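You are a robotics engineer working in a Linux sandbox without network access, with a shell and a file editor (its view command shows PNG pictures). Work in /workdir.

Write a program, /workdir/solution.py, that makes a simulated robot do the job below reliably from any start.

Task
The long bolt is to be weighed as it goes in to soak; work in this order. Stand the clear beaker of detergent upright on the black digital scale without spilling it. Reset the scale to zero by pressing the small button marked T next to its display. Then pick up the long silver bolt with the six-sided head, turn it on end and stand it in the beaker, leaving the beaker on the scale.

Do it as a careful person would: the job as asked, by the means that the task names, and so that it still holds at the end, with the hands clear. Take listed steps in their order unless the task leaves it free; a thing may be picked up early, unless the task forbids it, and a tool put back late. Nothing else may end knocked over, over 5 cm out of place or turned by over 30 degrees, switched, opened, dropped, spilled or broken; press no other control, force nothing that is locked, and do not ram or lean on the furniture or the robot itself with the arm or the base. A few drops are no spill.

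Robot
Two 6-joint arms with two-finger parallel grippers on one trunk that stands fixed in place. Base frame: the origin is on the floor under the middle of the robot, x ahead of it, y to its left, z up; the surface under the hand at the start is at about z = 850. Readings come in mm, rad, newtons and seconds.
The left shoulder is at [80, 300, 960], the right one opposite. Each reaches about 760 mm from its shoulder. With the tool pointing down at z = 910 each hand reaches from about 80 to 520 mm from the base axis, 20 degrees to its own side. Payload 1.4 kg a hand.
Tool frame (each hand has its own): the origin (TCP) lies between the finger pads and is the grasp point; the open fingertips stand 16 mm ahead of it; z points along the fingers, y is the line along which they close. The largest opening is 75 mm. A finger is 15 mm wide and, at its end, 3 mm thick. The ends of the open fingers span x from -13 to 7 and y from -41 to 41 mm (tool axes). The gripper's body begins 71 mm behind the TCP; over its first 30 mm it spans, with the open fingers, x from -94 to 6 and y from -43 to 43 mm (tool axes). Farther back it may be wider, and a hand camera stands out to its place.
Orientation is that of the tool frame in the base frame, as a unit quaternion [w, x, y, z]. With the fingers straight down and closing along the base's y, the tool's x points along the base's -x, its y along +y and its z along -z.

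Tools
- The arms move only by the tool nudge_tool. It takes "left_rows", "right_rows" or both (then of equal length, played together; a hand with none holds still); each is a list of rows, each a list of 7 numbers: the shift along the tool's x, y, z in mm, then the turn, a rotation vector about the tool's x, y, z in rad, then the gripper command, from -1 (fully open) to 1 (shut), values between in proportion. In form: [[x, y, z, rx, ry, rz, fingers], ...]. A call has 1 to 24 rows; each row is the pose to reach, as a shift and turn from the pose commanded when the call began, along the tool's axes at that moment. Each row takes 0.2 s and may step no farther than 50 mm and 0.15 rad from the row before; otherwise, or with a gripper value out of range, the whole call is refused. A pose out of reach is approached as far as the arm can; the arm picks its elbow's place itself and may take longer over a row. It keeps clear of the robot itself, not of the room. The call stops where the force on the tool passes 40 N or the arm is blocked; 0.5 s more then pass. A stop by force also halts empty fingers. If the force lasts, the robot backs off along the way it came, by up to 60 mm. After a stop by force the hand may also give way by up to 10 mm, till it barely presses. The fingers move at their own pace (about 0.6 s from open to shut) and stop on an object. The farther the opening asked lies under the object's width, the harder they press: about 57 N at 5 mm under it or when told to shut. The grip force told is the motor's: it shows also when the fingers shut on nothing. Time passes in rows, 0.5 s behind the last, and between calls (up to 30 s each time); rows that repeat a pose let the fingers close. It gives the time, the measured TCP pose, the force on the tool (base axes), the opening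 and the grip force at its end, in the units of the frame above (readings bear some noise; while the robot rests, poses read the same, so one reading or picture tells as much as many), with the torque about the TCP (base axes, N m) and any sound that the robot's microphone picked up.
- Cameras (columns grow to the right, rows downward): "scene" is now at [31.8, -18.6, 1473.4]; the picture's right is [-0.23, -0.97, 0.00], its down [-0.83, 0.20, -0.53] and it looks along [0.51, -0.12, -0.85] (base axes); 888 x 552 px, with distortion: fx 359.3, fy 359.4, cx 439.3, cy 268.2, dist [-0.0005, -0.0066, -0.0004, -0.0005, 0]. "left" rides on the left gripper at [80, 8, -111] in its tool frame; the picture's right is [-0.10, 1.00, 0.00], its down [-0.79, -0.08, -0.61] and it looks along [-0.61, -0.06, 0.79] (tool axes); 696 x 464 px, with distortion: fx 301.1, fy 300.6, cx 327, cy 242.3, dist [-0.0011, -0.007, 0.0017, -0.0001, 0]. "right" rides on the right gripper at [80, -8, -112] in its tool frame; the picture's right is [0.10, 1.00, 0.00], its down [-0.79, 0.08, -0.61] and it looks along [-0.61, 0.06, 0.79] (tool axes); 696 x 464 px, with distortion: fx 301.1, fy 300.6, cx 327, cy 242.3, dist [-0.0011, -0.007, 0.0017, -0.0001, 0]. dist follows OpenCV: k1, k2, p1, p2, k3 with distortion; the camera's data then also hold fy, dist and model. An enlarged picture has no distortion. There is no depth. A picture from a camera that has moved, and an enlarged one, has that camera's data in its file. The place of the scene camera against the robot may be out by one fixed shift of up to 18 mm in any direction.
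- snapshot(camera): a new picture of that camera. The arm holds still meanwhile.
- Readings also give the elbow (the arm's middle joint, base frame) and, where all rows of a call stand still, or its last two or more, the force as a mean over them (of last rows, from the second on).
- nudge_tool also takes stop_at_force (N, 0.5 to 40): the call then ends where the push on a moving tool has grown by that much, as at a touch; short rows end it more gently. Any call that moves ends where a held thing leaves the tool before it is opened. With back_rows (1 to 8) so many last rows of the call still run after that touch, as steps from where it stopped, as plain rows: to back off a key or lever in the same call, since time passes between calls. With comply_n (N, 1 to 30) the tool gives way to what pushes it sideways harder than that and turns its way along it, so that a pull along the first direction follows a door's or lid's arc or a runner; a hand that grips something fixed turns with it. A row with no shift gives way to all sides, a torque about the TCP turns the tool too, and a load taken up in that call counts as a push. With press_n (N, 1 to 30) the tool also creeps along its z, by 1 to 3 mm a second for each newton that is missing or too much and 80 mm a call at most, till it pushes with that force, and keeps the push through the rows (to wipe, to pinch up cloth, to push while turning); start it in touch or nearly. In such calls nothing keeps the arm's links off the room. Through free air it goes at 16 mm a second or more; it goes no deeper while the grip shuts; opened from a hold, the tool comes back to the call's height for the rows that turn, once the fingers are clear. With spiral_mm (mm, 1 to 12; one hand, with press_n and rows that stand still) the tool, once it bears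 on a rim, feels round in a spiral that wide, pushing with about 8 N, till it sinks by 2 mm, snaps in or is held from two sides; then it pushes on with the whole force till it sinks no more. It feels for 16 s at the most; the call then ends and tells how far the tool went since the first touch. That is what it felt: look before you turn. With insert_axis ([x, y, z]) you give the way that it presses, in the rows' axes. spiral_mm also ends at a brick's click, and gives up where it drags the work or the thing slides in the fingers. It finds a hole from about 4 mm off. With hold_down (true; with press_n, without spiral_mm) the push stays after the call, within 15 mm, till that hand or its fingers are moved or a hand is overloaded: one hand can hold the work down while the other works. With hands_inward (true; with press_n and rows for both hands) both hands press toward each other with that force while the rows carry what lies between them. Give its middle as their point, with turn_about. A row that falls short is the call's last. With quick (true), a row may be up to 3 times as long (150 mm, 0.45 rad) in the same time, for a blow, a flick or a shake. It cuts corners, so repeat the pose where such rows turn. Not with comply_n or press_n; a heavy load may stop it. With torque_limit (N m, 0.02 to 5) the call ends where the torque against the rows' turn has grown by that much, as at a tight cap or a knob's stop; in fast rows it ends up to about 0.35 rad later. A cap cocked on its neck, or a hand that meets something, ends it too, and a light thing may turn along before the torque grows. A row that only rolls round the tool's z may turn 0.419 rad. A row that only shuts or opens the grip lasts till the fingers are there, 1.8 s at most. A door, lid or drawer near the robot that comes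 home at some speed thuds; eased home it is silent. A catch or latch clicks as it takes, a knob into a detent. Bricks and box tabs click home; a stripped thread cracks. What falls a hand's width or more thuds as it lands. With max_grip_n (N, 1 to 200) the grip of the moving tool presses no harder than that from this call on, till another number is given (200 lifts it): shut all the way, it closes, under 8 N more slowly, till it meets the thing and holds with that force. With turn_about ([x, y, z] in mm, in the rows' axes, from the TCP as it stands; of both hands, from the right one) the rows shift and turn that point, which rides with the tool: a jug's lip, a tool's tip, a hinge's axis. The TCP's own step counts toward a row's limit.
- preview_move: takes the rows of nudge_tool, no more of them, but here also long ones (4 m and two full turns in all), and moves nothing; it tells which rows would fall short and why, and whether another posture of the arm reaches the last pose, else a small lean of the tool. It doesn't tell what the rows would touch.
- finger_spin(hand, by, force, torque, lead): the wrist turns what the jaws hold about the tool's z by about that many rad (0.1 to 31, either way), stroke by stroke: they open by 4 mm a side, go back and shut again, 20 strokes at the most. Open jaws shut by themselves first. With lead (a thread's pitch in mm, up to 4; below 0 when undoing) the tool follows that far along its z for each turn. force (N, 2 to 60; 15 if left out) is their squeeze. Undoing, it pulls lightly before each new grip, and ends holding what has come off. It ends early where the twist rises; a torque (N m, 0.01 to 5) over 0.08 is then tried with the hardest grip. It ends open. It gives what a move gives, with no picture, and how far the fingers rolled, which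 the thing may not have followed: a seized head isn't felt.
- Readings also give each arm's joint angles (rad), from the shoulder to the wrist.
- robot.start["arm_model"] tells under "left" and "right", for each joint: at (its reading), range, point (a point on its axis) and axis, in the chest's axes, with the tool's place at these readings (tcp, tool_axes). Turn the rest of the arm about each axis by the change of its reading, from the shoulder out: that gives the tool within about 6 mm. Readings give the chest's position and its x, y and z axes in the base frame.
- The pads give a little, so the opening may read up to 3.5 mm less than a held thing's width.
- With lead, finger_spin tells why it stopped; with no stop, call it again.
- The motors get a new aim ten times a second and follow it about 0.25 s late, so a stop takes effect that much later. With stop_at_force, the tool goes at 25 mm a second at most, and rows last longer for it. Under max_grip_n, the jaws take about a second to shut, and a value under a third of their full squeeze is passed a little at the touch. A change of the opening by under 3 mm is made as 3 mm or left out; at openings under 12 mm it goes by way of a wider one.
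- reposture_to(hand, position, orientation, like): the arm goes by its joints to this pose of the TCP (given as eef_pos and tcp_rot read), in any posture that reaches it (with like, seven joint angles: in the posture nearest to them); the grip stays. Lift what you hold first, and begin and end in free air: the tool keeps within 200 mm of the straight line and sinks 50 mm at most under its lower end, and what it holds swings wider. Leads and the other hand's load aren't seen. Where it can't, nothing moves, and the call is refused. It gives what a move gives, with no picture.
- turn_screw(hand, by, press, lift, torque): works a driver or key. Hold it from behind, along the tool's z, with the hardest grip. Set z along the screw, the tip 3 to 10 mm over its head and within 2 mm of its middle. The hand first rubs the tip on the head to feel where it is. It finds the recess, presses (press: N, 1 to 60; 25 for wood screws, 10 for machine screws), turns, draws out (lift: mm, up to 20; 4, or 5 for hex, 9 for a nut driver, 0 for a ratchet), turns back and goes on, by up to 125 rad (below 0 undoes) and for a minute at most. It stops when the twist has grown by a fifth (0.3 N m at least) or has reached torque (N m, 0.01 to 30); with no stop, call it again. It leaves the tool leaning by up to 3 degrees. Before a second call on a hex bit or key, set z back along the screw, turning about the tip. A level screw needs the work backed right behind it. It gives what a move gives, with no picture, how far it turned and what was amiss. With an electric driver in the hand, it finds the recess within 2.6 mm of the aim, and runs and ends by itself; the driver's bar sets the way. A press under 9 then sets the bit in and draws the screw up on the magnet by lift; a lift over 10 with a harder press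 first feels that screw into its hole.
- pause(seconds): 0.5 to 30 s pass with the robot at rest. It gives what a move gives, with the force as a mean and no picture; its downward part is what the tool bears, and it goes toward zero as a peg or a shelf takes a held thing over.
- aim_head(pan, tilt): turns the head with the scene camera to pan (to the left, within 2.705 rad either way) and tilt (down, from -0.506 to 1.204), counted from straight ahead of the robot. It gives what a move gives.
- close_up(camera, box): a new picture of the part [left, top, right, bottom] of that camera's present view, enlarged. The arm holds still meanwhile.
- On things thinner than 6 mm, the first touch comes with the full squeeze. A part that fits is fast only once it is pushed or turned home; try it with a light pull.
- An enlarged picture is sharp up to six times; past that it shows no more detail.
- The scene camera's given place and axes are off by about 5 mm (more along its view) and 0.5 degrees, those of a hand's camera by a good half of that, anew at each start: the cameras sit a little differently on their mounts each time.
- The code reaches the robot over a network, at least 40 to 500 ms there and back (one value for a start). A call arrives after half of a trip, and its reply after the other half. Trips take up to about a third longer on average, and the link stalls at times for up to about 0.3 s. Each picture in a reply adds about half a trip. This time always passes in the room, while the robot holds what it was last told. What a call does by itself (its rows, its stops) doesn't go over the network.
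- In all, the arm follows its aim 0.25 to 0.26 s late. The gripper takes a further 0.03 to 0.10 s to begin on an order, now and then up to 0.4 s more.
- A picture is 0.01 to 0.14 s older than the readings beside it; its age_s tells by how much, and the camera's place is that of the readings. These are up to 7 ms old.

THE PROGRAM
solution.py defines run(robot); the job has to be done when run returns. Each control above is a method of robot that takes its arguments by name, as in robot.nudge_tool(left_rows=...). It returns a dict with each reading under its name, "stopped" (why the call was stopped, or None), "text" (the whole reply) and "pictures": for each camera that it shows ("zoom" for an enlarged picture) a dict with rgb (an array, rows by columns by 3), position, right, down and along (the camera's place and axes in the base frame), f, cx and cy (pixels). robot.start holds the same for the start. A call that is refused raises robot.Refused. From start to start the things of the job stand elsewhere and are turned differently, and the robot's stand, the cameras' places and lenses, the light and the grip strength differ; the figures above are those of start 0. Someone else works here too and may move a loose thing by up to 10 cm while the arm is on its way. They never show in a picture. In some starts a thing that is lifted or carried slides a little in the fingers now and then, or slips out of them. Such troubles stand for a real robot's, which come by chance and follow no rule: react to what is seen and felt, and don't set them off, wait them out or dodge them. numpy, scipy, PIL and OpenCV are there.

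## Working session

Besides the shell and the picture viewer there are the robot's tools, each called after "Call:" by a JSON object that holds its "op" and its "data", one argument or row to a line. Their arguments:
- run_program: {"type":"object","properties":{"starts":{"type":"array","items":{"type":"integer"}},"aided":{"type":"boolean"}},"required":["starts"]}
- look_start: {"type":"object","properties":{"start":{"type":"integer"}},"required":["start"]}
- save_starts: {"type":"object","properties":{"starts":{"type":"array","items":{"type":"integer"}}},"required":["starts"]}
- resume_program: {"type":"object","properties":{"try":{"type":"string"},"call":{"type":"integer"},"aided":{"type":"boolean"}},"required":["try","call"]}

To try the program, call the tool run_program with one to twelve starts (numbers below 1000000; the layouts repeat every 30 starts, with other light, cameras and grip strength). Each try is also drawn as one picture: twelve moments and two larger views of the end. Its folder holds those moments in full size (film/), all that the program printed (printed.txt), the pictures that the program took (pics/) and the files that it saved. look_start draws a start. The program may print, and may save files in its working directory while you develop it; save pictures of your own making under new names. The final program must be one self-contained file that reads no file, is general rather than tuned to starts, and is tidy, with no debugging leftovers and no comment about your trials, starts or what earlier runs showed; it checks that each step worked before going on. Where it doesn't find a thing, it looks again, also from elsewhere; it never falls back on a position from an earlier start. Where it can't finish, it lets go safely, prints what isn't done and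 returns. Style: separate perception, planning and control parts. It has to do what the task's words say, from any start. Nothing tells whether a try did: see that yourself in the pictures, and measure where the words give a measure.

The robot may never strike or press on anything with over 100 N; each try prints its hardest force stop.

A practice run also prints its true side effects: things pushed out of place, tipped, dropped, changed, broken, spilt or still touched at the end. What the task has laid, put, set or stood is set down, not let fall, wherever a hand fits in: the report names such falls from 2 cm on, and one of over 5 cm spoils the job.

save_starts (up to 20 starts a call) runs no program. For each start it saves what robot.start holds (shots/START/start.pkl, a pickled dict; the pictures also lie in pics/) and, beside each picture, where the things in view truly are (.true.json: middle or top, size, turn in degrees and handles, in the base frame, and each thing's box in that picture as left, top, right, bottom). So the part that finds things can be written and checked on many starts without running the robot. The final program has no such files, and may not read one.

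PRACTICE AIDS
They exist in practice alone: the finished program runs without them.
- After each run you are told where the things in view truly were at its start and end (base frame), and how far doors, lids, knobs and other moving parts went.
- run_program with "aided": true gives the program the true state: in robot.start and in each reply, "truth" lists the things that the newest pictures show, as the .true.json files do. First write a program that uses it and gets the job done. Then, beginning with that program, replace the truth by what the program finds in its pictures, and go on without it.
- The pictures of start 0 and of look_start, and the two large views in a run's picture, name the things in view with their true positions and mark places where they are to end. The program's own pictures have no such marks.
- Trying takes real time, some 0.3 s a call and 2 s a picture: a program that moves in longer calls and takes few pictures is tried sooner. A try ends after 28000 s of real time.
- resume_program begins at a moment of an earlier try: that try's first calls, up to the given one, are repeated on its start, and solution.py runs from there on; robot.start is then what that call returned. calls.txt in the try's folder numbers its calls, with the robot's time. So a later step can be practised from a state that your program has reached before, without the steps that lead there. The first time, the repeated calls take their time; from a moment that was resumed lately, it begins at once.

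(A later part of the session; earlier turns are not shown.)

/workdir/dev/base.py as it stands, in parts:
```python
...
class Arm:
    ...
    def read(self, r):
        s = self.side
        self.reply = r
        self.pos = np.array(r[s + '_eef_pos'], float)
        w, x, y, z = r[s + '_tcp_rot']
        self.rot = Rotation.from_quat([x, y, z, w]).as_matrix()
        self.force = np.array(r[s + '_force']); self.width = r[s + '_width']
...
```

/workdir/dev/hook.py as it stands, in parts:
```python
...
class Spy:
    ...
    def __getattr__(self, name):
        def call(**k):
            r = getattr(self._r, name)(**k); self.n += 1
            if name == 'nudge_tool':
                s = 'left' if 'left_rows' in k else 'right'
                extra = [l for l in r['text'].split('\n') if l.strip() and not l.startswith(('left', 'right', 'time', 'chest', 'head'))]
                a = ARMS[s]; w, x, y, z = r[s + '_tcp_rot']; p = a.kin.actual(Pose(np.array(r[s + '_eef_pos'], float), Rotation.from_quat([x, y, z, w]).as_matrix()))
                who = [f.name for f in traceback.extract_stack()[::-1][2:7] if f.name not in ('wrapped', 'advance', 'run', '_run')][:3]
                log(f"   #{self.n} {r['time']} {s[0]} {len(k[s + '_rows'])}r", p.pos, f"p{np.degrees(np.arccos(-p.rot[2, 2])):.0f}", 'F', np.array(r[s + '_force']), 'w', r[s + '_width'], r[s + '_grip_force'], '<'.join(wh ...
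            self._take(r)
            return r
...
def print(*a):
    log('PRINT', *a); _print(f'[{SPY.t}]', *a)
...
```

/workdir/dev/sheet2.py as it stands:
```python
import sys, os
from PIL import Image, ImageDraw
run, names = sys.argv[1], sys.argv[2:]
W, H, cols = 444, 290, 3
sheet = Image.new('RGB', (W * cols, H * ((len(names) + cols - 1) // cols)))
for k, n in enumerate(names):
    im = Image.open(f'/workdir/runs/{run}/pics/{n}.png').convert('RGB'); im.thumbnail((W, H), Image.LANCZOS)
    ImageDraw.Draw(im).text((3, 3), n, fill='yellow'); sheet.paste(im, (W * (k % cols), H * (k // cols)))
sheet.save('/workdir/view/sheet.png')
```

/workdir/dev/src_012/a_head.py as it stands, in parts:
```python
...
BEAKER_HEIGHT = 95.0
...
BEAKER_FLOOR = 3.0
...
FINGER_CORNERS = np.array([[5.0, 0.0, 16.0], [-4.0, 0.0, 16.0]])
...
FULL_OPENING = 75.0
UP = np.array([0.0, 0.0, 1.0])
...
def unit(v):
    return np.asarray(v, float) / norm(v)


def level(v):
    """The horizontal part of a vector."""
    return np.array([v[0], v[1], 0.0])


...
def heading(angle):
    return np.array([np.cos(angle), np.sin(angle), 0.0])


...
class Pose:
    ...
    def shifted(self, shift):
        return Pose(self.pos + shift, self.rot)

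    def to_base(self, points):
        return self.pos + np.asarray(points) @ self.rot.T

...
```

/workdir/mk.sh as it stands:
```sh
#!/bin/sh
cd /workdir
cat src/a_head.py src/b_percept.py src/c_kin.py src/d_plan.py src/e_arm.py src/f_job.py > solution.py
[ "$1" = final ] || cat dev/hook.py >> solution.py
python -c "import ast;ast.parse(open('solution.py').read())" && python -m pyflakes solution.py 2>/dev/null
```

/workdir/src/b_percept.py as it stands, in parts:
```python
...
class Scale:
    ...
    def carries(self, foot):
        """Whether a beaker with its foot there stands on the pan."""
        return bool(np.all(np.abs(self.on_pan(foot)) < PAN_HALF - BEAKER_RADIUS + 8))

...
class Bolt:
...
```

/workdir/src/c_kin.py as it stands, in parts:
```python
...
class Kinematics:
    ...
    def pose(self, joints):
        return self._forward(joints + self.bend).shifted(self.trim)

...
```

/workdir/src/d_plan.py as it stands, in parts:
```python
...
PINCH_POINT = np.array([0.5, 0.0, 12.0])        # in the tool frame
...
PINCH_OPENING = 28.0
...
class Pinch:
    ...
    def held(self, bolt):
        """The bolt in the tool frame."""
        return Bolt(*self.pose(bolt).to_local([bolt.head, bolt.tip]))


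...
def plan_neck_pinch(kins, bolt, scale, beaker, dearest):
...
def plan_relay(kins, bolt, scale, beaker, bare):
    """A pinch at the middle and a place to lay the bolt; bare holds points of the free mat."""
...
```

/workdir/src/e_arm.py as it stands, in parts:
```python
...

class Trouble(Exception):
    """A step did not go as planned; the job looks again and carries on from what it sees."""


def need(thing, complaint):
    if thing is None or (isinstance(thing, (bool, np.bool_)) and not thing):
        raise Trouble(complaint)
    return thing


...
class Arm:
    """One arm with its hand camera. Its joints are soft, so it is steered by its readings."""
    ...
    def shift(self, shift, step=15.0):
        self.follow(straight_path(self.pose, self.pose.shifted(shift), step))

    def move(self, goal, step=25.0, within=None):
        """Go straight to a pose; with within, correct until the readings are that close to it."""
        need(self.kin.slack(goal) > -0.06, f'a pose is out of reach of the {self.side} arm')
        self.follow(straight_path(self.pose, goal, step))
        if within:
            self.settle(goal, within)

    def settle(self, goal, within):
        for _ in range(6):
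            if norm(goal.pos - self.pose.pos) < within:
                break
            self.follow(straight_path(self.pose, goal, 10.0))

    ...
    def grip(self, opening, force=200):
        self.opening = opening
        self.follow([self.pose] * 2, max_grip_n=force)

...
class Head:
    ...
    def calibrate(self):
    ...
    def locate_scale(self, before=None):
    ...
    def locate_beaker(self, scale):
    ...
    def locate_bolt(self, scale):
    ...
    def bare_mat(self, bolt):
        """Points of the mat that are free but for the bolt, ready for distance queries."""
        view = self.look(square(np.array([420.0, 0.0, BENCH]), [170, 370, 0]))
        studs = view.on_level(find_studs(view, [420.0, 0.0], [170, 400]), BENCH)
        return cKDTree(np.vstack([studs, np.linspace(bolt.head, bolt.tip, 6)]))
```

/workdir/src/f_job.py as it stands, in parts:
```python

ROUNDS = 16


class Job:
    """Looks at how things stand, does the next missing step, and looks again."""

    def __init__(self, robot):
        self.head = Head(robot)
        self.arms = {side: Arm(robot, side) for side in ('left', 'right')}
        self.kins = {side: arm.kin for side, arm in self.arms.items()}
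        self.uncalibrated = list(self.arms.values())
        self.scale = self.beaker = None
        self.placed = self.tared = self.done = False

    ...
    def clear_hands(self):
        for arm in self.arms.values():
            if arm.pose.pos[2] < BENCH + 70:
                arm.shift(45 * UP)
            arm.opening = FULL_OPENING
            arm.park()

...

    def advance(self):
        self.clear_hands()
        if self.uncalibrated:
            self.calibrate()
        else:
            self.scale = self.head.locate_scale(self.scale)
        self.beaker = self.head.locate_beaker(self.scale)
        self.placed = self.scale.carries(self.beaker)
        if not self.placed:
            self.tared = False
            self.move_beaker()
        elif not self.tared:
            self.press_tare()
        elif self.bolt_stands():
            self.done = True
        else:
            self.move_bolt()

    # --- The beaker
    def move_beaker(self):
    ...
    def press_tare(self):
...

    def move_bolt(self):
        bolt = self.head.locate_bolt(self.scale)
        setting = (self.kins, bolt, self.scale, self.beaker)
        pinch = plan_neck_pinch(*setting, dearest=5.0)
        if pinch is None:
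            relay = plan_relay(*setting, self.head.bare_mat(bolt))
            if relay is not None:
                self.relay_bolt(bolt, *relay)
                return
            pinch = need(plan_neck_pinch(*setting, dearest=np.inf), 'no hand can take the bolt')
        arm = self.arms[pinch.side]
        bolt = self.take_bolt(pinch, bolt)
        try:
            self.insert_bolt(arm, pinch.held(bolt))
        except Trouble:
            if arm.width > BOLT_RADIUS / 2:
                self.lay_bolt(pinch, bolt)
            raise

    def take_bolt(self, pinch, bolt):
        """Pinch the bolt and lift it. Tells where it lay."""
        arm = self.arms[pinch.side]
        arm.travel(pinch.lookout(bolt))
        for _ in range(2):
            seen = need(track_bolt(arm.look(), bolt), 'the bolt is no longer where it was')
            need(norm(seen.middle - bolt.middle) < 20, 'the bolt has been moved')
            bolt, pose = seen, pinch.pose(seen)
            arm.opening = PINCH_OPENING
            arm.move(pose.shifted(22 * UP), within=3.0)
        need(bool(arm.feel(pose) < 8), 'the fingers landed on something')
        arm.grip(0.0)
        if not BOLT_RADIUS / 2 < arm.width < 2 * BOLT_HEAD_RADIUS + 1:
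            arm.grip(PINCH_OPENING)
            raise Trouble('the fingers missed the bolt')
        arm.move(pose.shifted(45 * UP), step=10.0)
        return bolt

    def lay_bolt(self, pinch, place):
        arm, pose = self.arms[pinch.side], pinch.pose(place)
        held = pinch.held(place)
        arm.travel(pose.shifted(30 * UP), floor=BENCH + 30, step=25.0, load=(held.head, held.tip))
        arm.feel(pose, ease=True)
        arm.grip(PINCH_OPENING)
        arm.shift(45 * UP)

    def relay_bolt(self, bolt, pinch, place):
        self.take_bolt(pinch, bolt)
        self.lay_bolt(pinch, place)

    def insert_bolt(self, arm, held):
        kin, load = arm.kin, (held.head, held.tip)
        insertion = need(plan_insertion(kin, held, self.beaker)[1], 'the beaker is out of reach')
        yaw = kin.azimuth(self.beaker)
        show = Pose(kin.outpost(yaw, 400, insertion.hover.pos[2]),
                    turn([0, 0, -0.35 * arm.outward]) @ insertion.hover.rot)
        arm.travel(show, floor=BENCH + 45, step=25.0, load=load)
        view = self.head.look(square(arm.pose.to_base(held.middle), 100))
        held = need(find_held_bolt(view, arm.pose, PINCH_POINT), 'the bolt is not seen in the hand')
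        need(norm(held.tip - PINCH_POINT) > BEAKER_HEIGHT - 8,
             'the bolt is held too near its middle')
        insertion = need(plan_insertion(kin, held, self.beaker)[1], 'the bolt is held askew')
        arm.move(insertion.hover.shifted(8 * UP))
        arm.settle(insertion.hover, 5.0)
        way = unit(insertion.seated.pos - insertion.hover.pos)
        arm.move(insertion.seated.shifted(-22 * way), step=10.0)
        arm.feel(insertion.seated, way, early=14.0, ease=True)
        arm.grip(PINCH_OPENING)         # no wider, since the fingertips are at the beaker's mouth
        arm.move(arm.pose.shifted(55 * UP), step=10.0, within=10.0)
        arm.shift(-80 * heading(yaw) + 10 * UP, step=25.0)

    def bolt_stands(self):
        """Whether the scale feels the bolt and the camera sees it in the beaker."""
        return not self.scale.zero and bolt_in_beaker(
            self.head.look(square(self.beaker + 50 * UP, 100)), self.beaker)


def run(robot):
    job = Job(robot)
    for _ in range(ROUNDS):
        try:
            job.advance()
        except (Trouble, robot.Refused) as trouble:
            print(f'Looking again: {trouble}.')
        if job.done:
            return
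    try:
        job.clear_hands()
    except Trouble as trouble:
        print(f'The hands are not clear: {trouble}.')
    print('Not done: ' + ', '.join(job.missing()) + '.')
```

View /workdir/view/sheet.png

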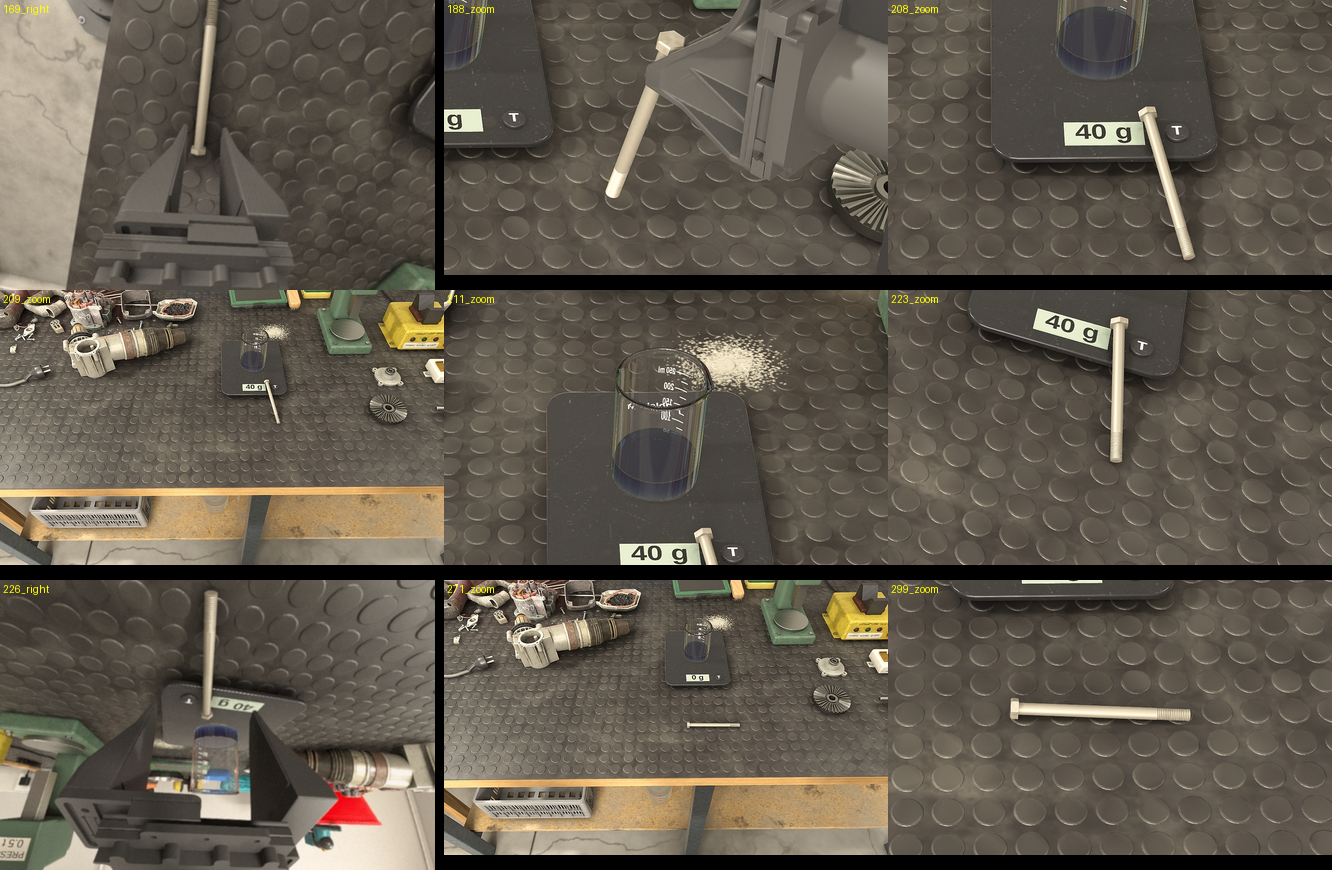

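```bash
cd /workdir && cp solution.py dev/final_013.py && ./mk.sh
```

```text
(no output)
```

Call:
{"op": "run_program", "data": {
  "starts": [102],
  "aided": true
}}

```text
start 102: the program ran to its end; ended at 238 s after 208 calls; force stops 0; side effects: none; picture: runs/014_start102/film.png
truly, at the start (base frame, mm): cup of bath detergent middle [563.0, 130.0, 897.0], turned 94.0 degrees; small digital scale pan top [728.0, -80.0, 868.0], turned -90.0 degrees; small digital scale tare button middle [624.0, -135.0, 869.0], slid to -0.0 (shut 0.0, open 2.0); long hex bolt middle [524.0, -101.0, 856.0], turned -123.0 degrees; face gear middle [555.0, -410.0, 857.0], turned -90.0 degrees; scorched armature middle [470.0, -600.0, 871.0], turned -90.0 degrees; crank gear in the case middle [714.0, 356.0, 917.0], turned to -0.0 degrees (shut 0.0, open 360.0); new armature middle [545.0, -600.0, 871.0], turned -90.0 degrees; hammer gear case middle [770.0, 256.0, 894.0], turned -67.0 degrees; hammer plug middle [687.0, 516.0, 866.0], turned -60.0 degrees; small digital scale middle [710.0, -80.0, 859.0], turned -90.0 degrees; hammer armature middle [796.0, 409.0, 893.0], turned to -0.0 degrees (shut 0.0, open 360.0); fuse test key middle [671.0, -656.0, 880.0], slid to -0.0 (shut 0.0, open 2.0)
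truly, at the end (base frame, mm): cup of bath detergent middle [705.0, -86.0, 915.0], turned 67.0 degrees; small digital scale pan top [728.0, -80.0, 868.0], turned -90.0 degrees; small digital scale tare button middle [624.0, -135.0, 869.0], slid to -0.0 (shut 0.0, open 2.0); long hex bolt middle [709.0, -82.0, 934.0], turned -156.0 degrees; face gear middle [555.0, -410.0, 857.0], turned -90.0 degrees; scorched armature middle [470.0, -600.0, 871.0], turned -90.0 degrees; grease brush middle [395.0, -620.0, 858.0], turned -90.0 degrees; new armature middle [545.0, -600.0, 871.0], turned -90.0 degrees; ball bearing started in its seat middle [675.0, -450.0, 872.0], slid to 0.0 (shut 0.0, open 6.0); crank gear in the case middle [714.0, 356.0, 917.0], turned to -0.0 degrees (shut 0.0, open 360.0); motor end shield middle [675.0, -450.0, 860.0], turned -90.0 degrees; hammer plug middle [687.0, 516.0, 866.0], turned -60.0 degrees
truly, parts that move: small digital scale tare button slides from 0 (shut) to 2 (open) mm: -0 at the start, -0 to 0.1 on the way, -0 at the end; crank gear in the case turns from 0 (shut) to 360 (open) degrees: -0 at the start, -0 to -0 on the way, -0 at the end; hammer armature turns from 0 (shut) to 360 (open) degrees: -0 at the start, -0 to -0 on the way, -0 at the end; fuse test key slides from 0 (shut) to 2 (open) mm: -0 at the start, -0 to -0 on the way, -0 at the end; press ram slides from 0 (shut) to 32 (open) mm: 0 at the start, 0 to 0 on the way, 0 at the end; ball bearing started in its seat slides from 0 (shut) to 6 (open) mm: 0 at the start, 0 to 0 on the way, 0 at the end; bit case lid turns from 0 (shut) to 170 (open) degrees: -0 at the start, -0 to -0 on the way, -0 at the end; press lever turns from 0 (shut) to 140 (open) degrees: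 -0 at the start, -0 to -0 on the way, -0 at the end
[177.8] Looking again: stopped in row 5 (right hand): the held thing left the tool; the commanded pose is now the measured one.
end 236.9 208
```

```bash
cd /workdir && cat > solution.py <<'EOF'
def run(robot):
    s = robot.start
    print({k: s[k] for k in ('right_eef_pos', 'right_tcp_rot', 'right_width', 'right_force', 'right_joint angles') if k in s})
    r = robot.close_up(camera='scene', box=[400, 60, 622, 198])
    for t in r.get('truth') or []:
        if 'bolt' in t['name'] or 'cup' in t['name']:
            print(t)
    r = robot.snapshot(camera='right')
EOF
```

```text
(no output)
```

Call:
{"op": "resume_program", "data": {
  "try": "013_start102",
  "call": 164,
  "aided": true
}}

```text
start 102: the program ran to its end; ended at 191 s after 2 calls; force stops 0; side effects: clamp bolt is still touched; picture: runs/015_start102/film.png
truly, at the start (base frame, mm): cup of bath detergent middle [563.0, 130.0, 897.0], turned 94.0 degrees; small digital scale pan top [728.0, -80.0, 868.0], turned -90.0 degrees; small digital scale tare button middle [624.0, -135.0, 869.0], slid to -0.0 (shut 0.0, open 2.0); long hex bolt middle [524.0, -101.0, 856.0], turned -123.0 degrees; face gear middle [555.0, -410.0, 857.0], turned -90.0 degrees; scorched armature middle [470.0, -600.0, 871.0], turned -90.0 degrees; crank gear in the case middle [714.0, 356.0, 917.0], turned to -0.0 degrees (shut 0.0, open 360.0); new armature middle [545.0, -600.0, 871.0], turned -90.0 degrees; hammer gear case middle [770.0, 256.0, 894.0], turned -67.0 degrees; hammer plug middle [687.0, 516.0, 866.0], turned -60.0 degrees; small digital scale middle [710.0, -80.0, 859.0], turned -90.0 degrees; hammer armature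 middle [796.0, 409.0, 893.0], turned to -0.0 degrees (shut 0.0, open 360.0); fuse test key middle [671.0, -656.0, 880.0], slid to -0.0 (shut 0.0, open 2.0)
truly, at the end (base frame, mm): cup of bath detergent middle [711.0, -84.0, 915.0], turned 68.0 degrees; small digital scale pan top [728.0, -80.0, 868.0], turned -90.0 degrees; small digital scale tare button middle [624.0, -135.0, 869.0], slid to -0.0 (shut 0.0, open 2.0); long hex bolt middle [703.0, -81.0, 1050.0], turned 24.0 degrees; small digital scale middle [710.0, -80.0, 859.0], turned -90.0 degrees; press ram middle [840.0, -370.0, 1042.0], slid to 0.0 (shut 0.0, open 32.0); shift lever middle [910.0, 160.0, 857.0], turned -90.0 degrees; press lever middle [907.0, -420.0, 1176.0], turned to -0.0 degrees (shut 0.0, open 140.0); crank gear in the case middle [714.0, 356.0, 917.0], turned to -0.0 degrees (shut 0.0, open 360.0); face gear middle [555.0, -410.0, 857.0], turned -90.0 degrees; hammer plug middle [687.0, 516.0, 866.0], turned -60.0 degrees; gear cover middle [978.0, 154.0, 865.0], turned -90.0 degrees; hammer gear case middle [770.0, 256.0, 894.0], turned -67.0 degrees; bit case lid middle [1069.0, -120.0, 870.0], turned to -0.0 degrees (shut 0.0, open 170.0); green bit case middle [1070.0, -120.0, 858.0], turned 94.0 degrees
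truly, parts that move: small digital scale tare button slides from 0 (shut) to 2 (open) mm: -0 at the start, -0 to 1.5 on the way, -0 at the end; crank gear in the case turns from 0 (shut) to 360 (open) degrees: -0 at the start, -0 to -0 on the way, -0 at the end; hammer armature turns from 0 (shut) to 360 (open) degrees: -0 at the start, -0 to -0 on the way, -0 at the end; fuse test key slides from 0 (shut) to 2 (open) mm: -0 at the start, -0 to -0 on the way, -0 at the end; press ram slides from 0 (shut) to 32 (open) mm: 0 at the start, 0 to 0 on the way, 0 at the end; bit case lid turns from 0 (shut) to 170 (open) degrees: -0 at the start, -0 to -0 on the way, -0 at the end; press lever turns from 0 (shut) to 140 (open) degrees: -0 at the start, -0 to -0 on the way, -0 at the end
{'right_eef_pos': [691.2, -86.0, 1098.5], 'right_tcp_rot': [0.627, -0.154, 0.758, 0.093], 'right_width': 7.1, 'right_force': [-0.4, 0.2, 0.7], 'right_joint angles': [0.325, 0.693, 0.0, 1.014, 0.063, 1.548, -0.059]}
{'name': 'cup of bath detergent', 'centre': [711.0, -84.0, 915.0], 'size': [75.0, 71.0, 95.0], 'yaw': 68.0, 'tilt': 0, 'foot_top_z': [868.0, 963.0]}
{'name': 'long hex bolt', 'centre': [703.0, -81.0, 1050.0], 'size': [124.0, 14.0, 12.0], 'yaw': 24.0, 'tilt': 92, 'foot_top_z': [988.0, 1113.0]}
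```

Call:
{"op": "resume_program", "data": {
  "try": "013_start102",
  "call": 173,
  "aided": true
}}

```text
start 102: the program ran to its end; ended at 201 s after 2 calls; force stops 0; side effects: clamp bolt is still touched; picture: runs/016_start102/film.png
truly, at the start (base frame, mm): cup of bath detergent middle [563.0, 130.0, 897.0], turned 94.0 degrees; small digital scale pan top [728.0, -80.0, 868.0], turned -90.0 degrees; small digital scale tare button middle [624.0, -135.0, 869.0], slid to -0.0 (shut 0.0, open 2.0); long hex bolt middle [524.0, -101.0, 856.0], turned -123.0 degrees; face gear middle [555.0, -410.0, 857.0], turned -90.0 degrees; scorched armature middle [470.0, -600.0, 871.0], turned -90.0 degrees; crank gear in the case middle [714.0, 356.0, 917.0], turned to -0.0 degrees (shut 0.0, open 360.0); new armature middle [545.0, -600.0, 871.0], turned -90.0 degrees; hammer gear case middle [770.0, 256.0, 894.0], turned -67.0 degrees; hammer plug middle [687.0, 516.0, 866.0], turned -60.0 degrees; small digital scale middle [710.0, -80.0, 859.0], turned -90.0 degrees; hammer armature middle [796.0, 409.0, 893.0], turned to -0.0 degrees (shut 0.0, open 360.0); fuse test key middle [671.0, -656.0, 880.0], slid to -0.0 (shut 0.0, open 2.0)
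truly, at the end (base frame, mm): cup of bath detergent middle [711.0, -84.0, 915.0], turned 68.0 degrees; long hex bolt middle [713.0, -79.0, 934.0], turned 23.0 degrees; small digital scale middle [710.0, -80.0, 859.0], turned -90.0 degrees; press ram middle [840.0, -370.0, 1042.0], slid to 0.0 (shut 0.0, open 32.0); shift lever middle [910.0, 160.0, 857.0], turned -90.0 degrees; gear cover middle [978.0, 154.0, 865.0], turned -90.0 degrees; nail brush middle [1035.0, -240.0, 867.0], turned 0.0 degrees; bit case lid middle [1069.0, -120.0, 870.0], turned to -0.0 degrees (shut 0.0, open 170.0); green bit case middle [1070.0, -120.0, 858.0], turned 94.0 degrees; hammer gear case middle [770.0, 256.0, 894.0], turned -67.0 degrees; crank gear in the case middle [714.0, 356.0, 917.0], turned to -0.0 degrees (shut 0.0, open 360.0); flange screw middle [917.0, 263.0, 856.0], turned 178.0 degrees; hammer plug middle [687.0, 516.0, 866.0], turned -60.0 degrees; flange screw middle [892.0, 294.0, 856.0], turned 94.0 degrees; press lever middle [907.0, -420.0, 1176.0], turned to -0.0 degrees (shut 0.0, open 140.0)
truly, parts that move: small digital scale tare button slides from 0 (shut) to 2 (open) mm: -0 at the start, -0 to -0 on the way, -0 at the end; crank gear in the case turns from 0 (shut) to 360 (open) degrees: -0 at the start, -0 to -0 on the way, -0 at the end; hammer armature turns from 0 (shut) to 360 (open) degrees: -0 at the start, -0 to -0 on the way, -0 at the end; fuse test key slides from 0 (shut) to 2 (open) mm: -0 at the start, -0 to -0 on the way, -0 at the end; press ram slides from 0 (shut) to 32 (open) mm: 0 at the start, 0 to 0 on the way, 0 at the end; press lever turns from 0 (shut) to 140 (open) degrees: -0 at the start, -0 to -0 on the way, -0 at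 the end; bit case lid turns from 0 (shut) to 170 (open) degrees: -0 at the start, -0 to -0 on the way, -0 at the end
{'right_eef_pos': [701.0, -85.5, 982.0], 'right_tcp_rot': [0.632, -0.151, 0.755, 0.091], 'right_width': 7.1, 'right_force': [2.2, 1.5, 0.6], 'right_joint angles': [0.323, 0.791, 0.0, 1.328, -0.361, 1.553, -0.058]}
{'name': 'cup of bath detergent', 'centre': [711.0, -84.0, 915.0], 'size': [75.0, 71.0, 95.0], 'yaw': 68.0, 'tilt': 0, 'foot_top_z': [868.0, 963.0]}
{'name': 'long hex bolt', 'centre': [713.0, -79.0, 934.0], 'size': [124.0, 14.0, 12.0], 'yaw': 23.0, 'tilt': 93, 'foot_top_z': [872.0, 997.0]}
```

Call:
{"op": "resume_program", "data": {
  "try": "013_start102",
  "call": 175,
  "aided": true
}}

```text
start 102: the program ran to its end; ended at 204 s after 2 calls; force stops 0; side effects: clamp bolt is still touched; picture: runs/017_start102/film.png
truly, at the start (base frame, mm): cup of bath detergent middle [563.0, 130.0, 897.0], turned 94.0 degrees; small digital scale pan top [728.0, -80.0, 868.0], turned -90.0 degrees; small digital scale tare button middle [624.0, -135.0, 869.0], slid to -0.0 (shut 0.0, open 2.0); long hex bolt middle [524.0, -101.0, 856.0], turned -123.0 degrees; face gear middle [555.0, -410.0, 857.0], turned -90.0 degrees; scorched armature middle [470.0, -600.0, 871.0], turned -90.0 degrees; crank gear in the case middle [714.0, 356.0, 917.0], turned to -0.0 degrees (shut 0.0, open 360.0); new armature middle [545.0, -600.0, 871.0], turned -90.0 degrees; hammer gear case middle [770.0, 256.0, 894.0], turned -67.0 degrees; hammer plug middle [687.0, 516.0, 866.0], turned -60.0 degrees; small digital scale middle [710.0, -80.0, 859.0], turned -90.0 degrees; hammer armature middle [796.0, 409.0, 893.0],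 turned to -0.0 degrees (shut 0.0, open 360.0); fuse test key middle [671.0, -656.0, 880.0], slid to -0.0 (shut 0.0, open 2.0)
truly, at the end (base frame, mm): cup of bath detergent middle [711.0, -84.0, 915.0], turned 68.0 degrees; small digital scale tare button middle [624.0, -135.0, 869.0], slid to -0.0 (shut 0.0, open 2.0); long hex bolt middle [709.0, -93.0, 960.0], turned -143.0 degrees; small digital scale middle [710.0, -80.0, 859.0], turned -90.0 degrees; press ram middle [840.0, -370.0, 1042.0], slid to 0.0 (shut 0.0, open 32.0); shift lever middle [910.0, 160.0, 857.0], turned -90.0 degrees; face gear middle [555.0, -410.0, 857.0], turned -90.0 degrees; gear cover middle [978.0, 154.0, 865.0], turned -90.0 degrees; nail brush middle [1035.0, -240.0, 867.0], turned 0.0 degrees; bit case lid middle [1069.0, -120.0, 870.0], turned to -0.0 degrees (shut 0.0, open 170.0); green bit case middle [1070.0, -120.0, 858.0], turned 94.0 degrees; hammer gear case middle [770.0, 256.0, 894.0], turned -67.0 degrees; crank gear in the case middle [714.0, 356.0, 917.0], turned to -0.0 degrees (shut 0.0, open 360.0); hammer plug middle [687.0, 516.0, 866.0], turned -60.0 degrees; press lever middle [907.0, -420.0, 1176.0], turned to -0.0 degrees (shut 0.0, open 140.0); flange screw middle [917.0, 263.0, 856.0], turned 178.0 degrees
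truly, parts that move: small digital scale tare button slides from 0 (shut) to 2 (open) mm: -0 at the start, -0 to -0 on the way, -0 at the end; crank gear in the case turns from 0 (shut) to 360 (open) degrees: -0 at the start, -0 to -0 on the way, -0 at the end; hammer armature turns from 0 (shut) to 360 (open) degrees: -0 at the start, -0 to -0 on the way, -0 at the end; fuse test key slides from 0 (shut) to 2 (open) mm: -0 at the start, -0 to -0 on the way, -0 at the end; press ram slides from 0 (shut) to 32 (open) mm: 0 at the start, 0 to 0 on the way, 0 at the end; bit case lid turns from 0 (shut) to 170 (open) degrees: -0 at the start, -0 to -0 on the way, -0 at the end; press lever turns from 0 (shut) to 140 (open) degrees: -0 at the start, -0 to -0 on the way, -0 at the end
{'right_eef_pos': [701.1, -86.3, 1010.8], 'right_tcp_rot': [0.614, -0.152, 0.77, 0.088], 'right_width': 28.1, 'right_force': [-6.8, -1.2, -3.9], 'right_joint angles': [0.321, 0.768, 0.0, 1.208, -0.171, 1.553, -0.056]}
{'name': 'cup of bath detergent', 'centre': [711.0, -84.0, 915.0], 'size': [75.0, 71.0, 95.0], 'yaw': 68.0, 'tilt': 0, 'foot_top_z': [868.0, 963.0]}
{'name': 'long hex bolt', 'centre': [709.0, -93.0, 960.0], 'size': [124.0, 14.0, 12.0], 'yaw': -143.0, 'tilt': 83, 'foot_top_z': [897.0, 1023.0]}
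```

```bash
cd /workdir && ls runs/017_start102/pics runs/016_start102/pics && python - <<'EOF'
from PIL import Image
import glob
ims=[]
for r in ('016','017'):
    fs=sorted(glob.glob(f'/workdir/runs/{r}_start102/pics/*_zoom.png'))[-1:]+sorted(glob.glob(f'/workdir/runs/{r}_start102/pics/*_right.png'))[-1:]
    ims+= [Image.open(f).convert('RGB') for f in fs]
sheet=Image.new('RGB',(1400,920))
for k,im in enumerate(ims):
    im.thumbnail((700,460)); sheet.paste(im,(700*(k%2),460*(k//2)))
sheet.save('view/sheet.png')
EOF
```

```text
runs/016_start102/pics:
204_zoom.json
204_zoom.png
205_right.json
205_right.png

runs/017_start102/pics:
207_zoom.json
207_zoom.png
208_right.json
208_right.png
```

View /workdir/view/sheet.png

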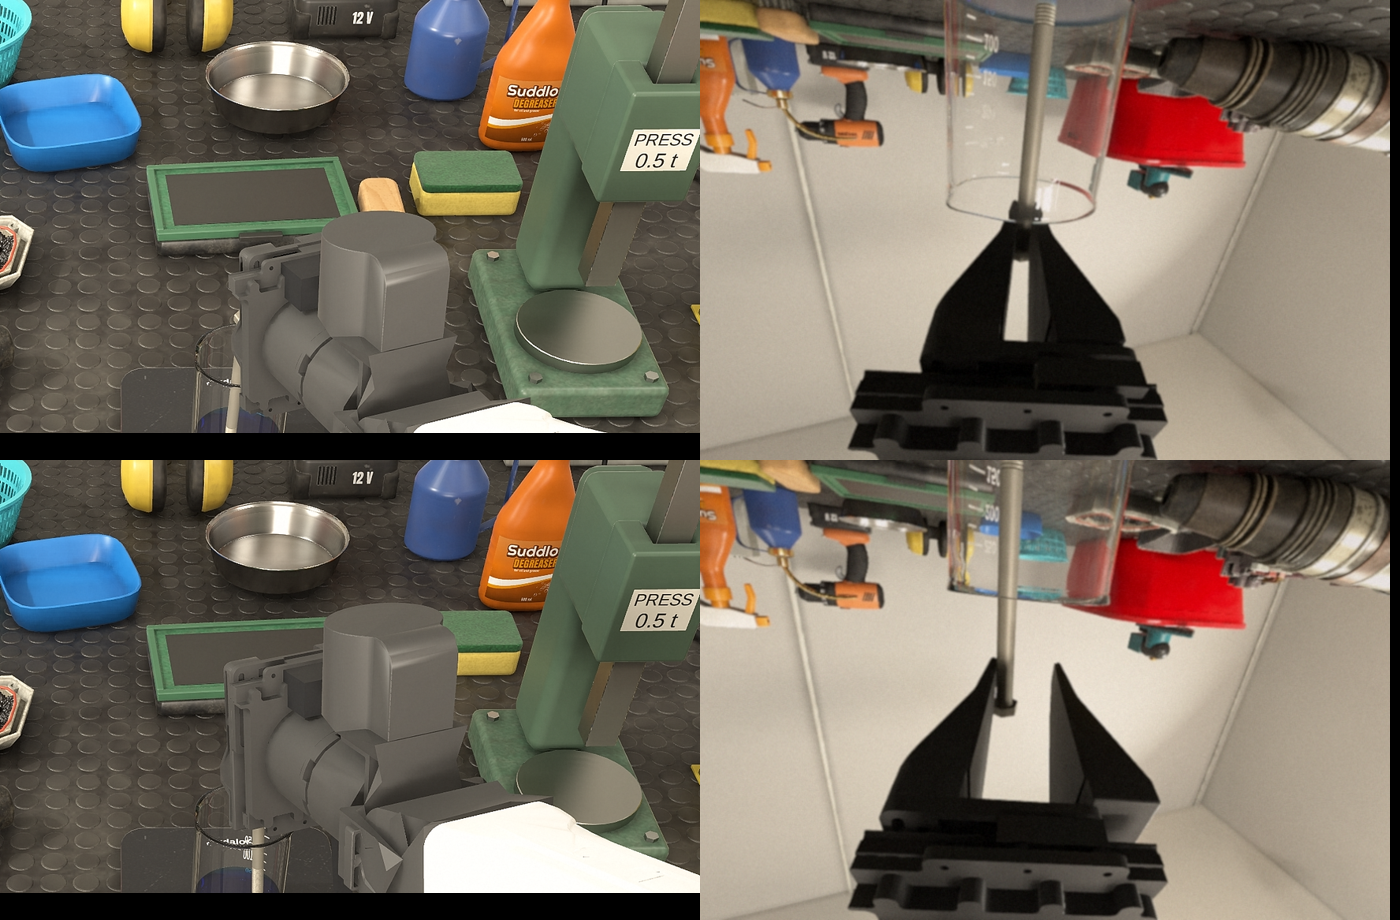

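```bash
cd /workdir && python - <<'EOF'
def sub(path, old, new):
    s = open(path).read()
    assert s.count(old) == 1, (path, old, s.count(old))
    open(path, 'w').write(s.replace(old, new))
P='src/f_job.py'
sub(P, '''        arm.grip(PINCH_OPENING)         # no wider, since the fingertips are at the beaker's mouth
        arm.move(arm.pose.shifted(55 * UP), step=10.0, within=10.0)
        arm.shift(-80 * heading(yaw) + 10 * UP, step=25.0)
''', '''        self.release_bolt(arm, held)

    @staticmethod
    def release_bolt(arm, held):
        """Let go of the bolt that stands in the beaker. The fingers open wide only once they are
        clear of the rim, and leave backward, since rising they could lift the bolt by its head."""
        fingers, tip = arm.pose.to_base([FINGER_CORNERS[0], held.tip])
        rise = tip[2] - BEAKER_FLOOR + BEAKER_HEIGHT + 11 - fingers[2]
        arm.grip(PINCH_OPENING)
        arm.settle(arm.pose.shifted(max(rise, 0) * UP), 3.5)
        arm.grip(FULL_OPENING)
        arm.shift(-80 * unit(level(arm.pose.rot[:, 2])) + 15 * UP)
''')
EOF
./mk.sh final; cat >> solution.py <<'EOF'


def run(robot):
    robot.start.setdefault('pictures', {})
    robot.start['pictures'].update(robot.snapshot(camera='right')['pictures'])
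    arm = Arm(robot, 'right')
    arm.opening = 0.0
    f = arm.follow
    def follow(path, **k):
        f(path, **k)
        r = robot.snapshot(camera='right')
        print(arm.pose.pos.round(1), arm.width, [(t['centre'], t['yaw'], t['tilt']) for t in r.get('truth') or [] if t['name'] in ('long hex bolt', 'cup of bath detergent')])
    arm.follow = follow
    axis = arm.pose.rot.T @ -UP
    tip = PINCH_POINT + 102 * axis
    print(arm.pose.pos)
    Job.release_bolt(arm, Bolt(tip - 124 * axis, tip))
EOF
```

```text
(no output)
```

Call:
{"op": "resume_program", "data": {
  "try": "013_start102",
  "call": 173,
  "aided": true
}}

```text
start 102: the program ran to its end; ended at 208 s after 13 calls; force stops 0; side effects: none; picture: runs/018_start102/film.png
truly, at the start (base frame, mm): cup of bath detergent middle [563.0, 130.0, 897.0], turned 94.0 degrees; small digital scale pan top [728.0, -80.0, 868.0], turned -90.0 degrees; small digital scale tare button middle [624.0, -135.0, 869.0], slid to -0.0 (shut 0.0, open 2.0); long hex bolt middle [524.0, -101.0, 856.0], turned -123.0 degrees; face gear middle [555.0, -410.0, 857.0], turned -90.0 degrees; scorched armature middle [470.0, -600.0, 871.0], turned -90.0 degrees; crank gear in the case middle [714.0, 356.0, 917.0], turned to -0.0 degrees (shut 0.0, open 360.0); new armature middle [545.0, -600.0, 871.0], turned -90.0 degrees; hammer gear case middle [770.0, 256.0, 894.0], turned -67.0 degrees; hammer plug middle [687.0, 516.0, 866.0], turned -60.0 degrees; small digital scale middle [710.0, -80.0, 859.0], turned -90.0 degrees; hammer armature middle [796.0, 409.0, 893.0], turned to -0.0 degrees (shut 0.0, open 360.0); fuse test key middle [671.0, -656.0, 880.0], slid to -0.0 (shut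 0.0, open 2.0)
truly, at the end (base frame, mm): cup of bath detergent middle [711.0, -84.0, 915.0], turned 68.0 degrees; small digital scale tare button middle [624.0, -135.0, 869.0], slid to -0.0 (shut 0.0, open 2.0); long hex bolt middle [717.0, -103.0, 934.0], turned 128.0 degrees; small digital scale middle [710.0, -80.0, 859.0], turned -90.0 degrees; face gear middle [555.0, -410.0, 857.0], turned -90.0 degrees; press ram middle [840.0, -370.0, 1042.0], slid to 0.0 (shut 0.0, open 32.0); ball bearing started in its seat middle [675.0, -450.0, 872.0], slid to 0.0 (shut 0.0, open 6.0); motor end shield middle [675.0, -450.0, 860.0], turned -90.0 degrees; crank gear in the case middle [714.0, 356.0, 917.0], turned to -0.0 degrees (shut 0.0, open 360.0); shift lever middle [910.0, 160.0, 857.0], turned -90.0 degrees; hammer plug middle [687.0, 516.0, 866.0], turned -60.0 degrees; hammer gear case middle [770.0, 256.0, 894.0], turned -67.0 degrees; nail brush middle [1035.0, -240.0, 867.0], turned 0.0 degrees
truly, parts that move: small digital scale tare button slides from 0 (shut) to 2 (open) mm: -0 at the start, -0 to -0 on the way, -0 at the end; crank gear in the case turns from 0 (shut) to 360 (open) degrees: -0 at the start, -0 to -0 on the way, -0 at the end; hammer armature turns from 0 (shut) to 360 (open) degrees: -0 at the start, -0 to -0 on the way, -0 at the end; fuse test key slides from 0 (shut) to 2 (open) mm: -0 at the start, -0 to -0 on the way, -0 at the end; press ram slides from 0 (shut) to 32 (open) mm: 0 at the start, 0 to 0 on the way, 0 at the end; bit case lid turns from 0 (shut) to 170 (open) degrees: -0 at the start, -0 to -0 on the way, -0 at the end; press lever turns from 0 (shut) to 140 (open) degrees: -0 at the start, -0 to -0 on the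 way, -0 at the end; ball bearing started in its seat slides from 0 (shut) to 6 (open) mm: 0 at the start, 0 to 0 on the way, 0 at the end
[701.02106282 -85.51595716 981.97340416]
[701.1 -85.5 981.8] 28.1 [([711.0, -84.0, 915.0], 68.0, 0), ([715.0, -84.0, 934.0], 87.0, 92)]
[700.  -85.7 979.9] 28.1 [([711.0, -84.0, 915.0], 68.0, 0), ([714.0, -85.0, 934.0], 82.0, 93)]
[700.6 -86.2 981.7] 28.1 [([711.0, -84.0, 915.0], 68.0, 0), ([715.0, -85.0, 934.0], 85.0, 93)]
[701.  -84.8 984.8] 28.1 [([711.0, -84.0, 915.0], 68.0, 0), ([713.0, -92.0, 934.0], -147.0, 88)]
[701.8 -86.4 984.9] 75.0 [([711.0, -84.0, 915.0], 68.0, 0), ([717.0, -103.0, 934.0], 127.0, 87)]
[ 628.6 -111.3 1003.3] 75.0 [([711.0, -84.0, 915.0], 68.0, 0), ([717.0, -103.0, 934.0], 128.0, 87)]
```

```bash
cd /workdir && ls runs/018_start102/pics | grep png; python dev/sheet2.py 018_start102 $(ls runs/018_start102/pics | grep png | sed 's/.png//' | tail -7 | tr '\n' ' ')
```

```text
205_right.png
207_right.png
209_right.png
211_right.png
213_right.png
215_right.png
217_right.png
```

View /workdir/view/sheet.png

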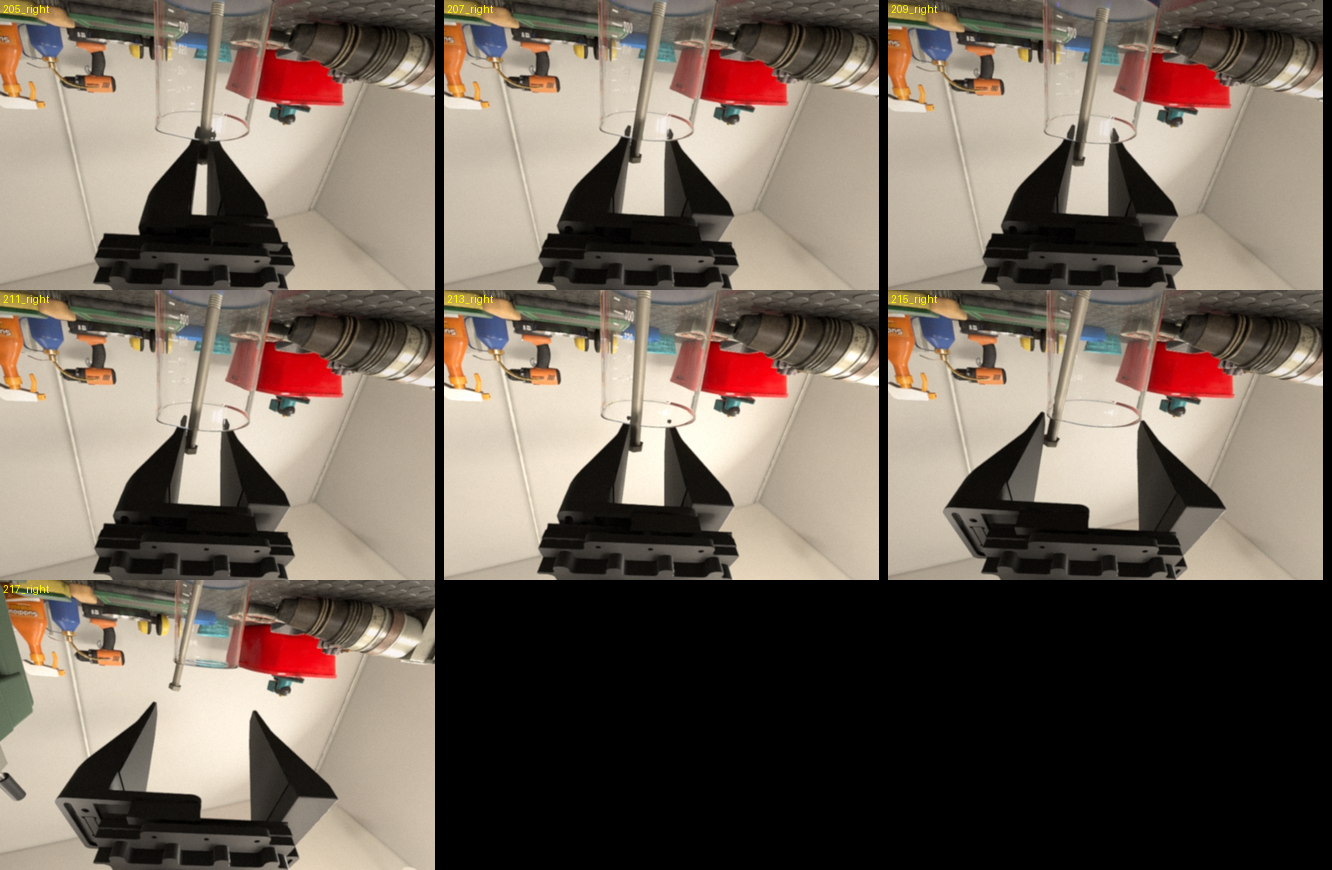

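```bash
cd /workdir && python - <<'EOF'
def sub(path, old, new):
    s = open(path).read()
    assert s.count(old) == 1, (path, old, s.count(old))
    open(path, 'w').write(s.replace(old, new))
P='src/f_job.py'
sub(P, '''ROUNDS = 16


class Job:
    """Looks at how things stand, does the next missing step, and looks again."""
''', '''class Job:
    """The steps of the job, and what is known of how things stand."""
''')
sub(P, '''    def advance(self):
        self.clear_hands()
        if self.uncalibrated:
            self.calibrate()
        else:
            self.scale = self.head.locate_scale(self.scale)
        self.beaker = self.head.locate_beaker(self.scale)
        self.placed = self.scale.carries(self.beaker)
        if not self.placed:
            self.tared = False
            self.move_beaker()
        elif not self.tared:
            self.press_tare()
        elif self.bolt_stands():
            self.done = True
        else:
            self.move_bolt()
''', '''    def survey(self):
        """With the hands out of the way, see how far the job has got."""
        self.clear_hands()
        if self.uncalibrated:
            self.calibrate()
        else:
            self.scale = self.head.locate_scale(self.scale)
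        self.beaker = self.head.locate_beaker(self.scale)
        self.placed = self.scale.carries(self.beaker)
        self.tared = self.tared and self.placed
        self.done = self.tared and self.bolt_stands()

    def work(self):
        """Do the steps that are missing, in their order, and check each before the next."""
        self.survey()
        if not self.placed:
            self.move_beaker()
            self.survey()
            need(self.placed, 'the beaker does not stand on the pan')
        if not self.tared:
            self.press_tare()
            self.survey()
            need(self.tared, 'the beaker no longer stands on the pan')
        if not self.done:
            self.move_bolt()
            self.survey()
            need(self.done, 'the bolt does not stand in the beaker')
''')
sub(P, '''    def move_bolt(self):
        bolt = self.head.locate_bolt(self.scale)
        setting = (self.kins, bolt, self.scale, self.beaker)
        pinch = plan_neck_pinch(*setting, dearest=5.0)
        if pinch is None:
            relay = plan_relay(*setting, self.head.bare_mat(bolt))
            if relay is not None:
                self.relay_bolt(bolt, *relay)
                return
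            pinch = need(plan_neck_pinch(*setting, dearest=np.inf), 'no hand can take the bolt')
        arm = self.arms[pinch.side]
''', '''    def move_bolt(self):
        bolt, pinch = self.ready_bolt()
        arm = self.arms[pinch.side]
''')
sub(P, '''    def take_bolt(self, pinch, bolt):
''', '''    def ready_bolt(self):
        """The bolt and a pinch under its head. If it lies awkwardly, it is laid round first."""
        for _ in range(3):
            bolt = self.head.locate_bolt(self.scale)
            setting = (self.kins, bolt, self.scale, self.beaker)
            pinch = plan_neck_pinch(*setting, dearest=5.0)
            if pinch is not None:
                return bolt, pinch
            relay = plan_relay(*setting, self.head.bare_mat(bolt))
            if relay is None:
                pinch = plan_neck_pinch(*setting, dearest=np.inf)
                return bolt, need(pinch, 'no hand can take the bolt')
            pinch, place = relay
            self.take_bolt(pinch, bolt)
            self.lay_bolt(pinch, place)
            self.clear_hands()
        raise Trouble('the bolt does not stay as it is laid')

    def take_bolt(self, pinch, bolt):
''')
sub(P, '''    def relay_bolt(self, bolt, pinch, place):
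        self.take_bolt(pinch, bolt)
        self.lay_bolt(pinch, place)

''', '')
sub(P, '''    job = Job(robot)
    for _ in range(ROUNDS):
        try:
            job.advance()
        except (Trouble, robot.Refused) as trouble:
            print(f'Looking again: {trouble}.')
        if job.done:
            return
''', '''    job = Job(robot)
    for _ in range(ATTEMPTS):
        try:
            job.work()
            return
        except (Trouble, robot.Refused) as trouble:
            print(f'Looking again: {trouble}.')
''')
sub('src/e_arm.py', '''class Trouble(Exception):''', '''ATTEMPTS = 12


class Trouble(Exception):''')
EOF
sed -i "s/'advance', 'run'/'work', 'run'/" dev/hook.py; ./mk.sh; cat dev/stat.py; sed -n '/^# Control/,+12p' solution.py
```

```text
import re,sys,glob
import numpy as np
for f in sorted(glob.glob(f'/workdir/runs/{sys.argv[1]}/log.txt')):
    L=open(f).read().split('\n'); ctx=''; cups=[]; out=[]; clicks=[]; tip=[]
    for l in L:
        m=re.match(r'\s+#(\d+) \S+ (\w) \d+r \[(.*?)\] p(\d+) F \[(.*?)\] w (\S+) (\S+) (\S*)',l)
        if m:
            ctx=m.group(8); w=float(m.group(6))
            if 'click' in l: clicks.append(ctx.split('<')[-1]+'#'+m.group(1))
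            if ctx.startswith('grip<take_bolt'): out.append('w%.1f'%w)
        m=re.match(r'\s+TRUTH cup \[(.*?)\] yaw \S+ tilt (\d+) \[(.*?),',l)
        if m: cups.append((ctx,int(m.group(2)),float(m.group(3)),eval('['+m.group(1)+']')))
        m=re.search(r'plan_carry Carry(.*)',l)
        if m: out.append(m.group(1))
        m=re.search(r'plan_neck_pinch Pinch\((\w+) at \S+ s1 (.*)\)',l)
        if m: out.append(m.group(1)[0]+' '+m.group(2))
        if 'plan_relay' in l: out.append('relay')
        m=re.search(r'find_held_bolt Bolt\(mid \[(.*?)\].*axis \[(.*?)\]',l)
        if m:
            mid=np.array(m.group(1).split(),float); ax=np.array(m.group(2).split(),float)/100
            out.append('neck%.0f/%.0f°'%(62-(mid-[0.5,0,12])@ax,np.degrees(np.arctan2(ax[2],ax[0]))))
    c=[x for x in cups if 'carry_beaker' in x[0] and 'feel' not in x[0]]
    after=[x for x in cups if 'insert_bolt' in x[0] or 'press' in x[0] or 'take' in x[0]]
    sh=max([np.linalg.norm(np.subtract(x[3],after[0][3])) for x in after],default=0)
    print(f.split('/')[-2][4:],'tilt',max([x[1] for x in cups],default=0),'z',[int(x[2]-850) for x in c],*out,clicks,'cupshift%.0f'%sh)
# Control
# ---------------------------------------------------------------------------------------------

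ATTEMPTS = 12


class Trouble(Exception):
    """A step did not go as planned; the job looks again and carries on from what it sees."""


def need(thing, complaint):
    if thing is None or (isinstance(thing, (bool, np.bool_)) and not thing):
        raise Trouble(complaint)
```

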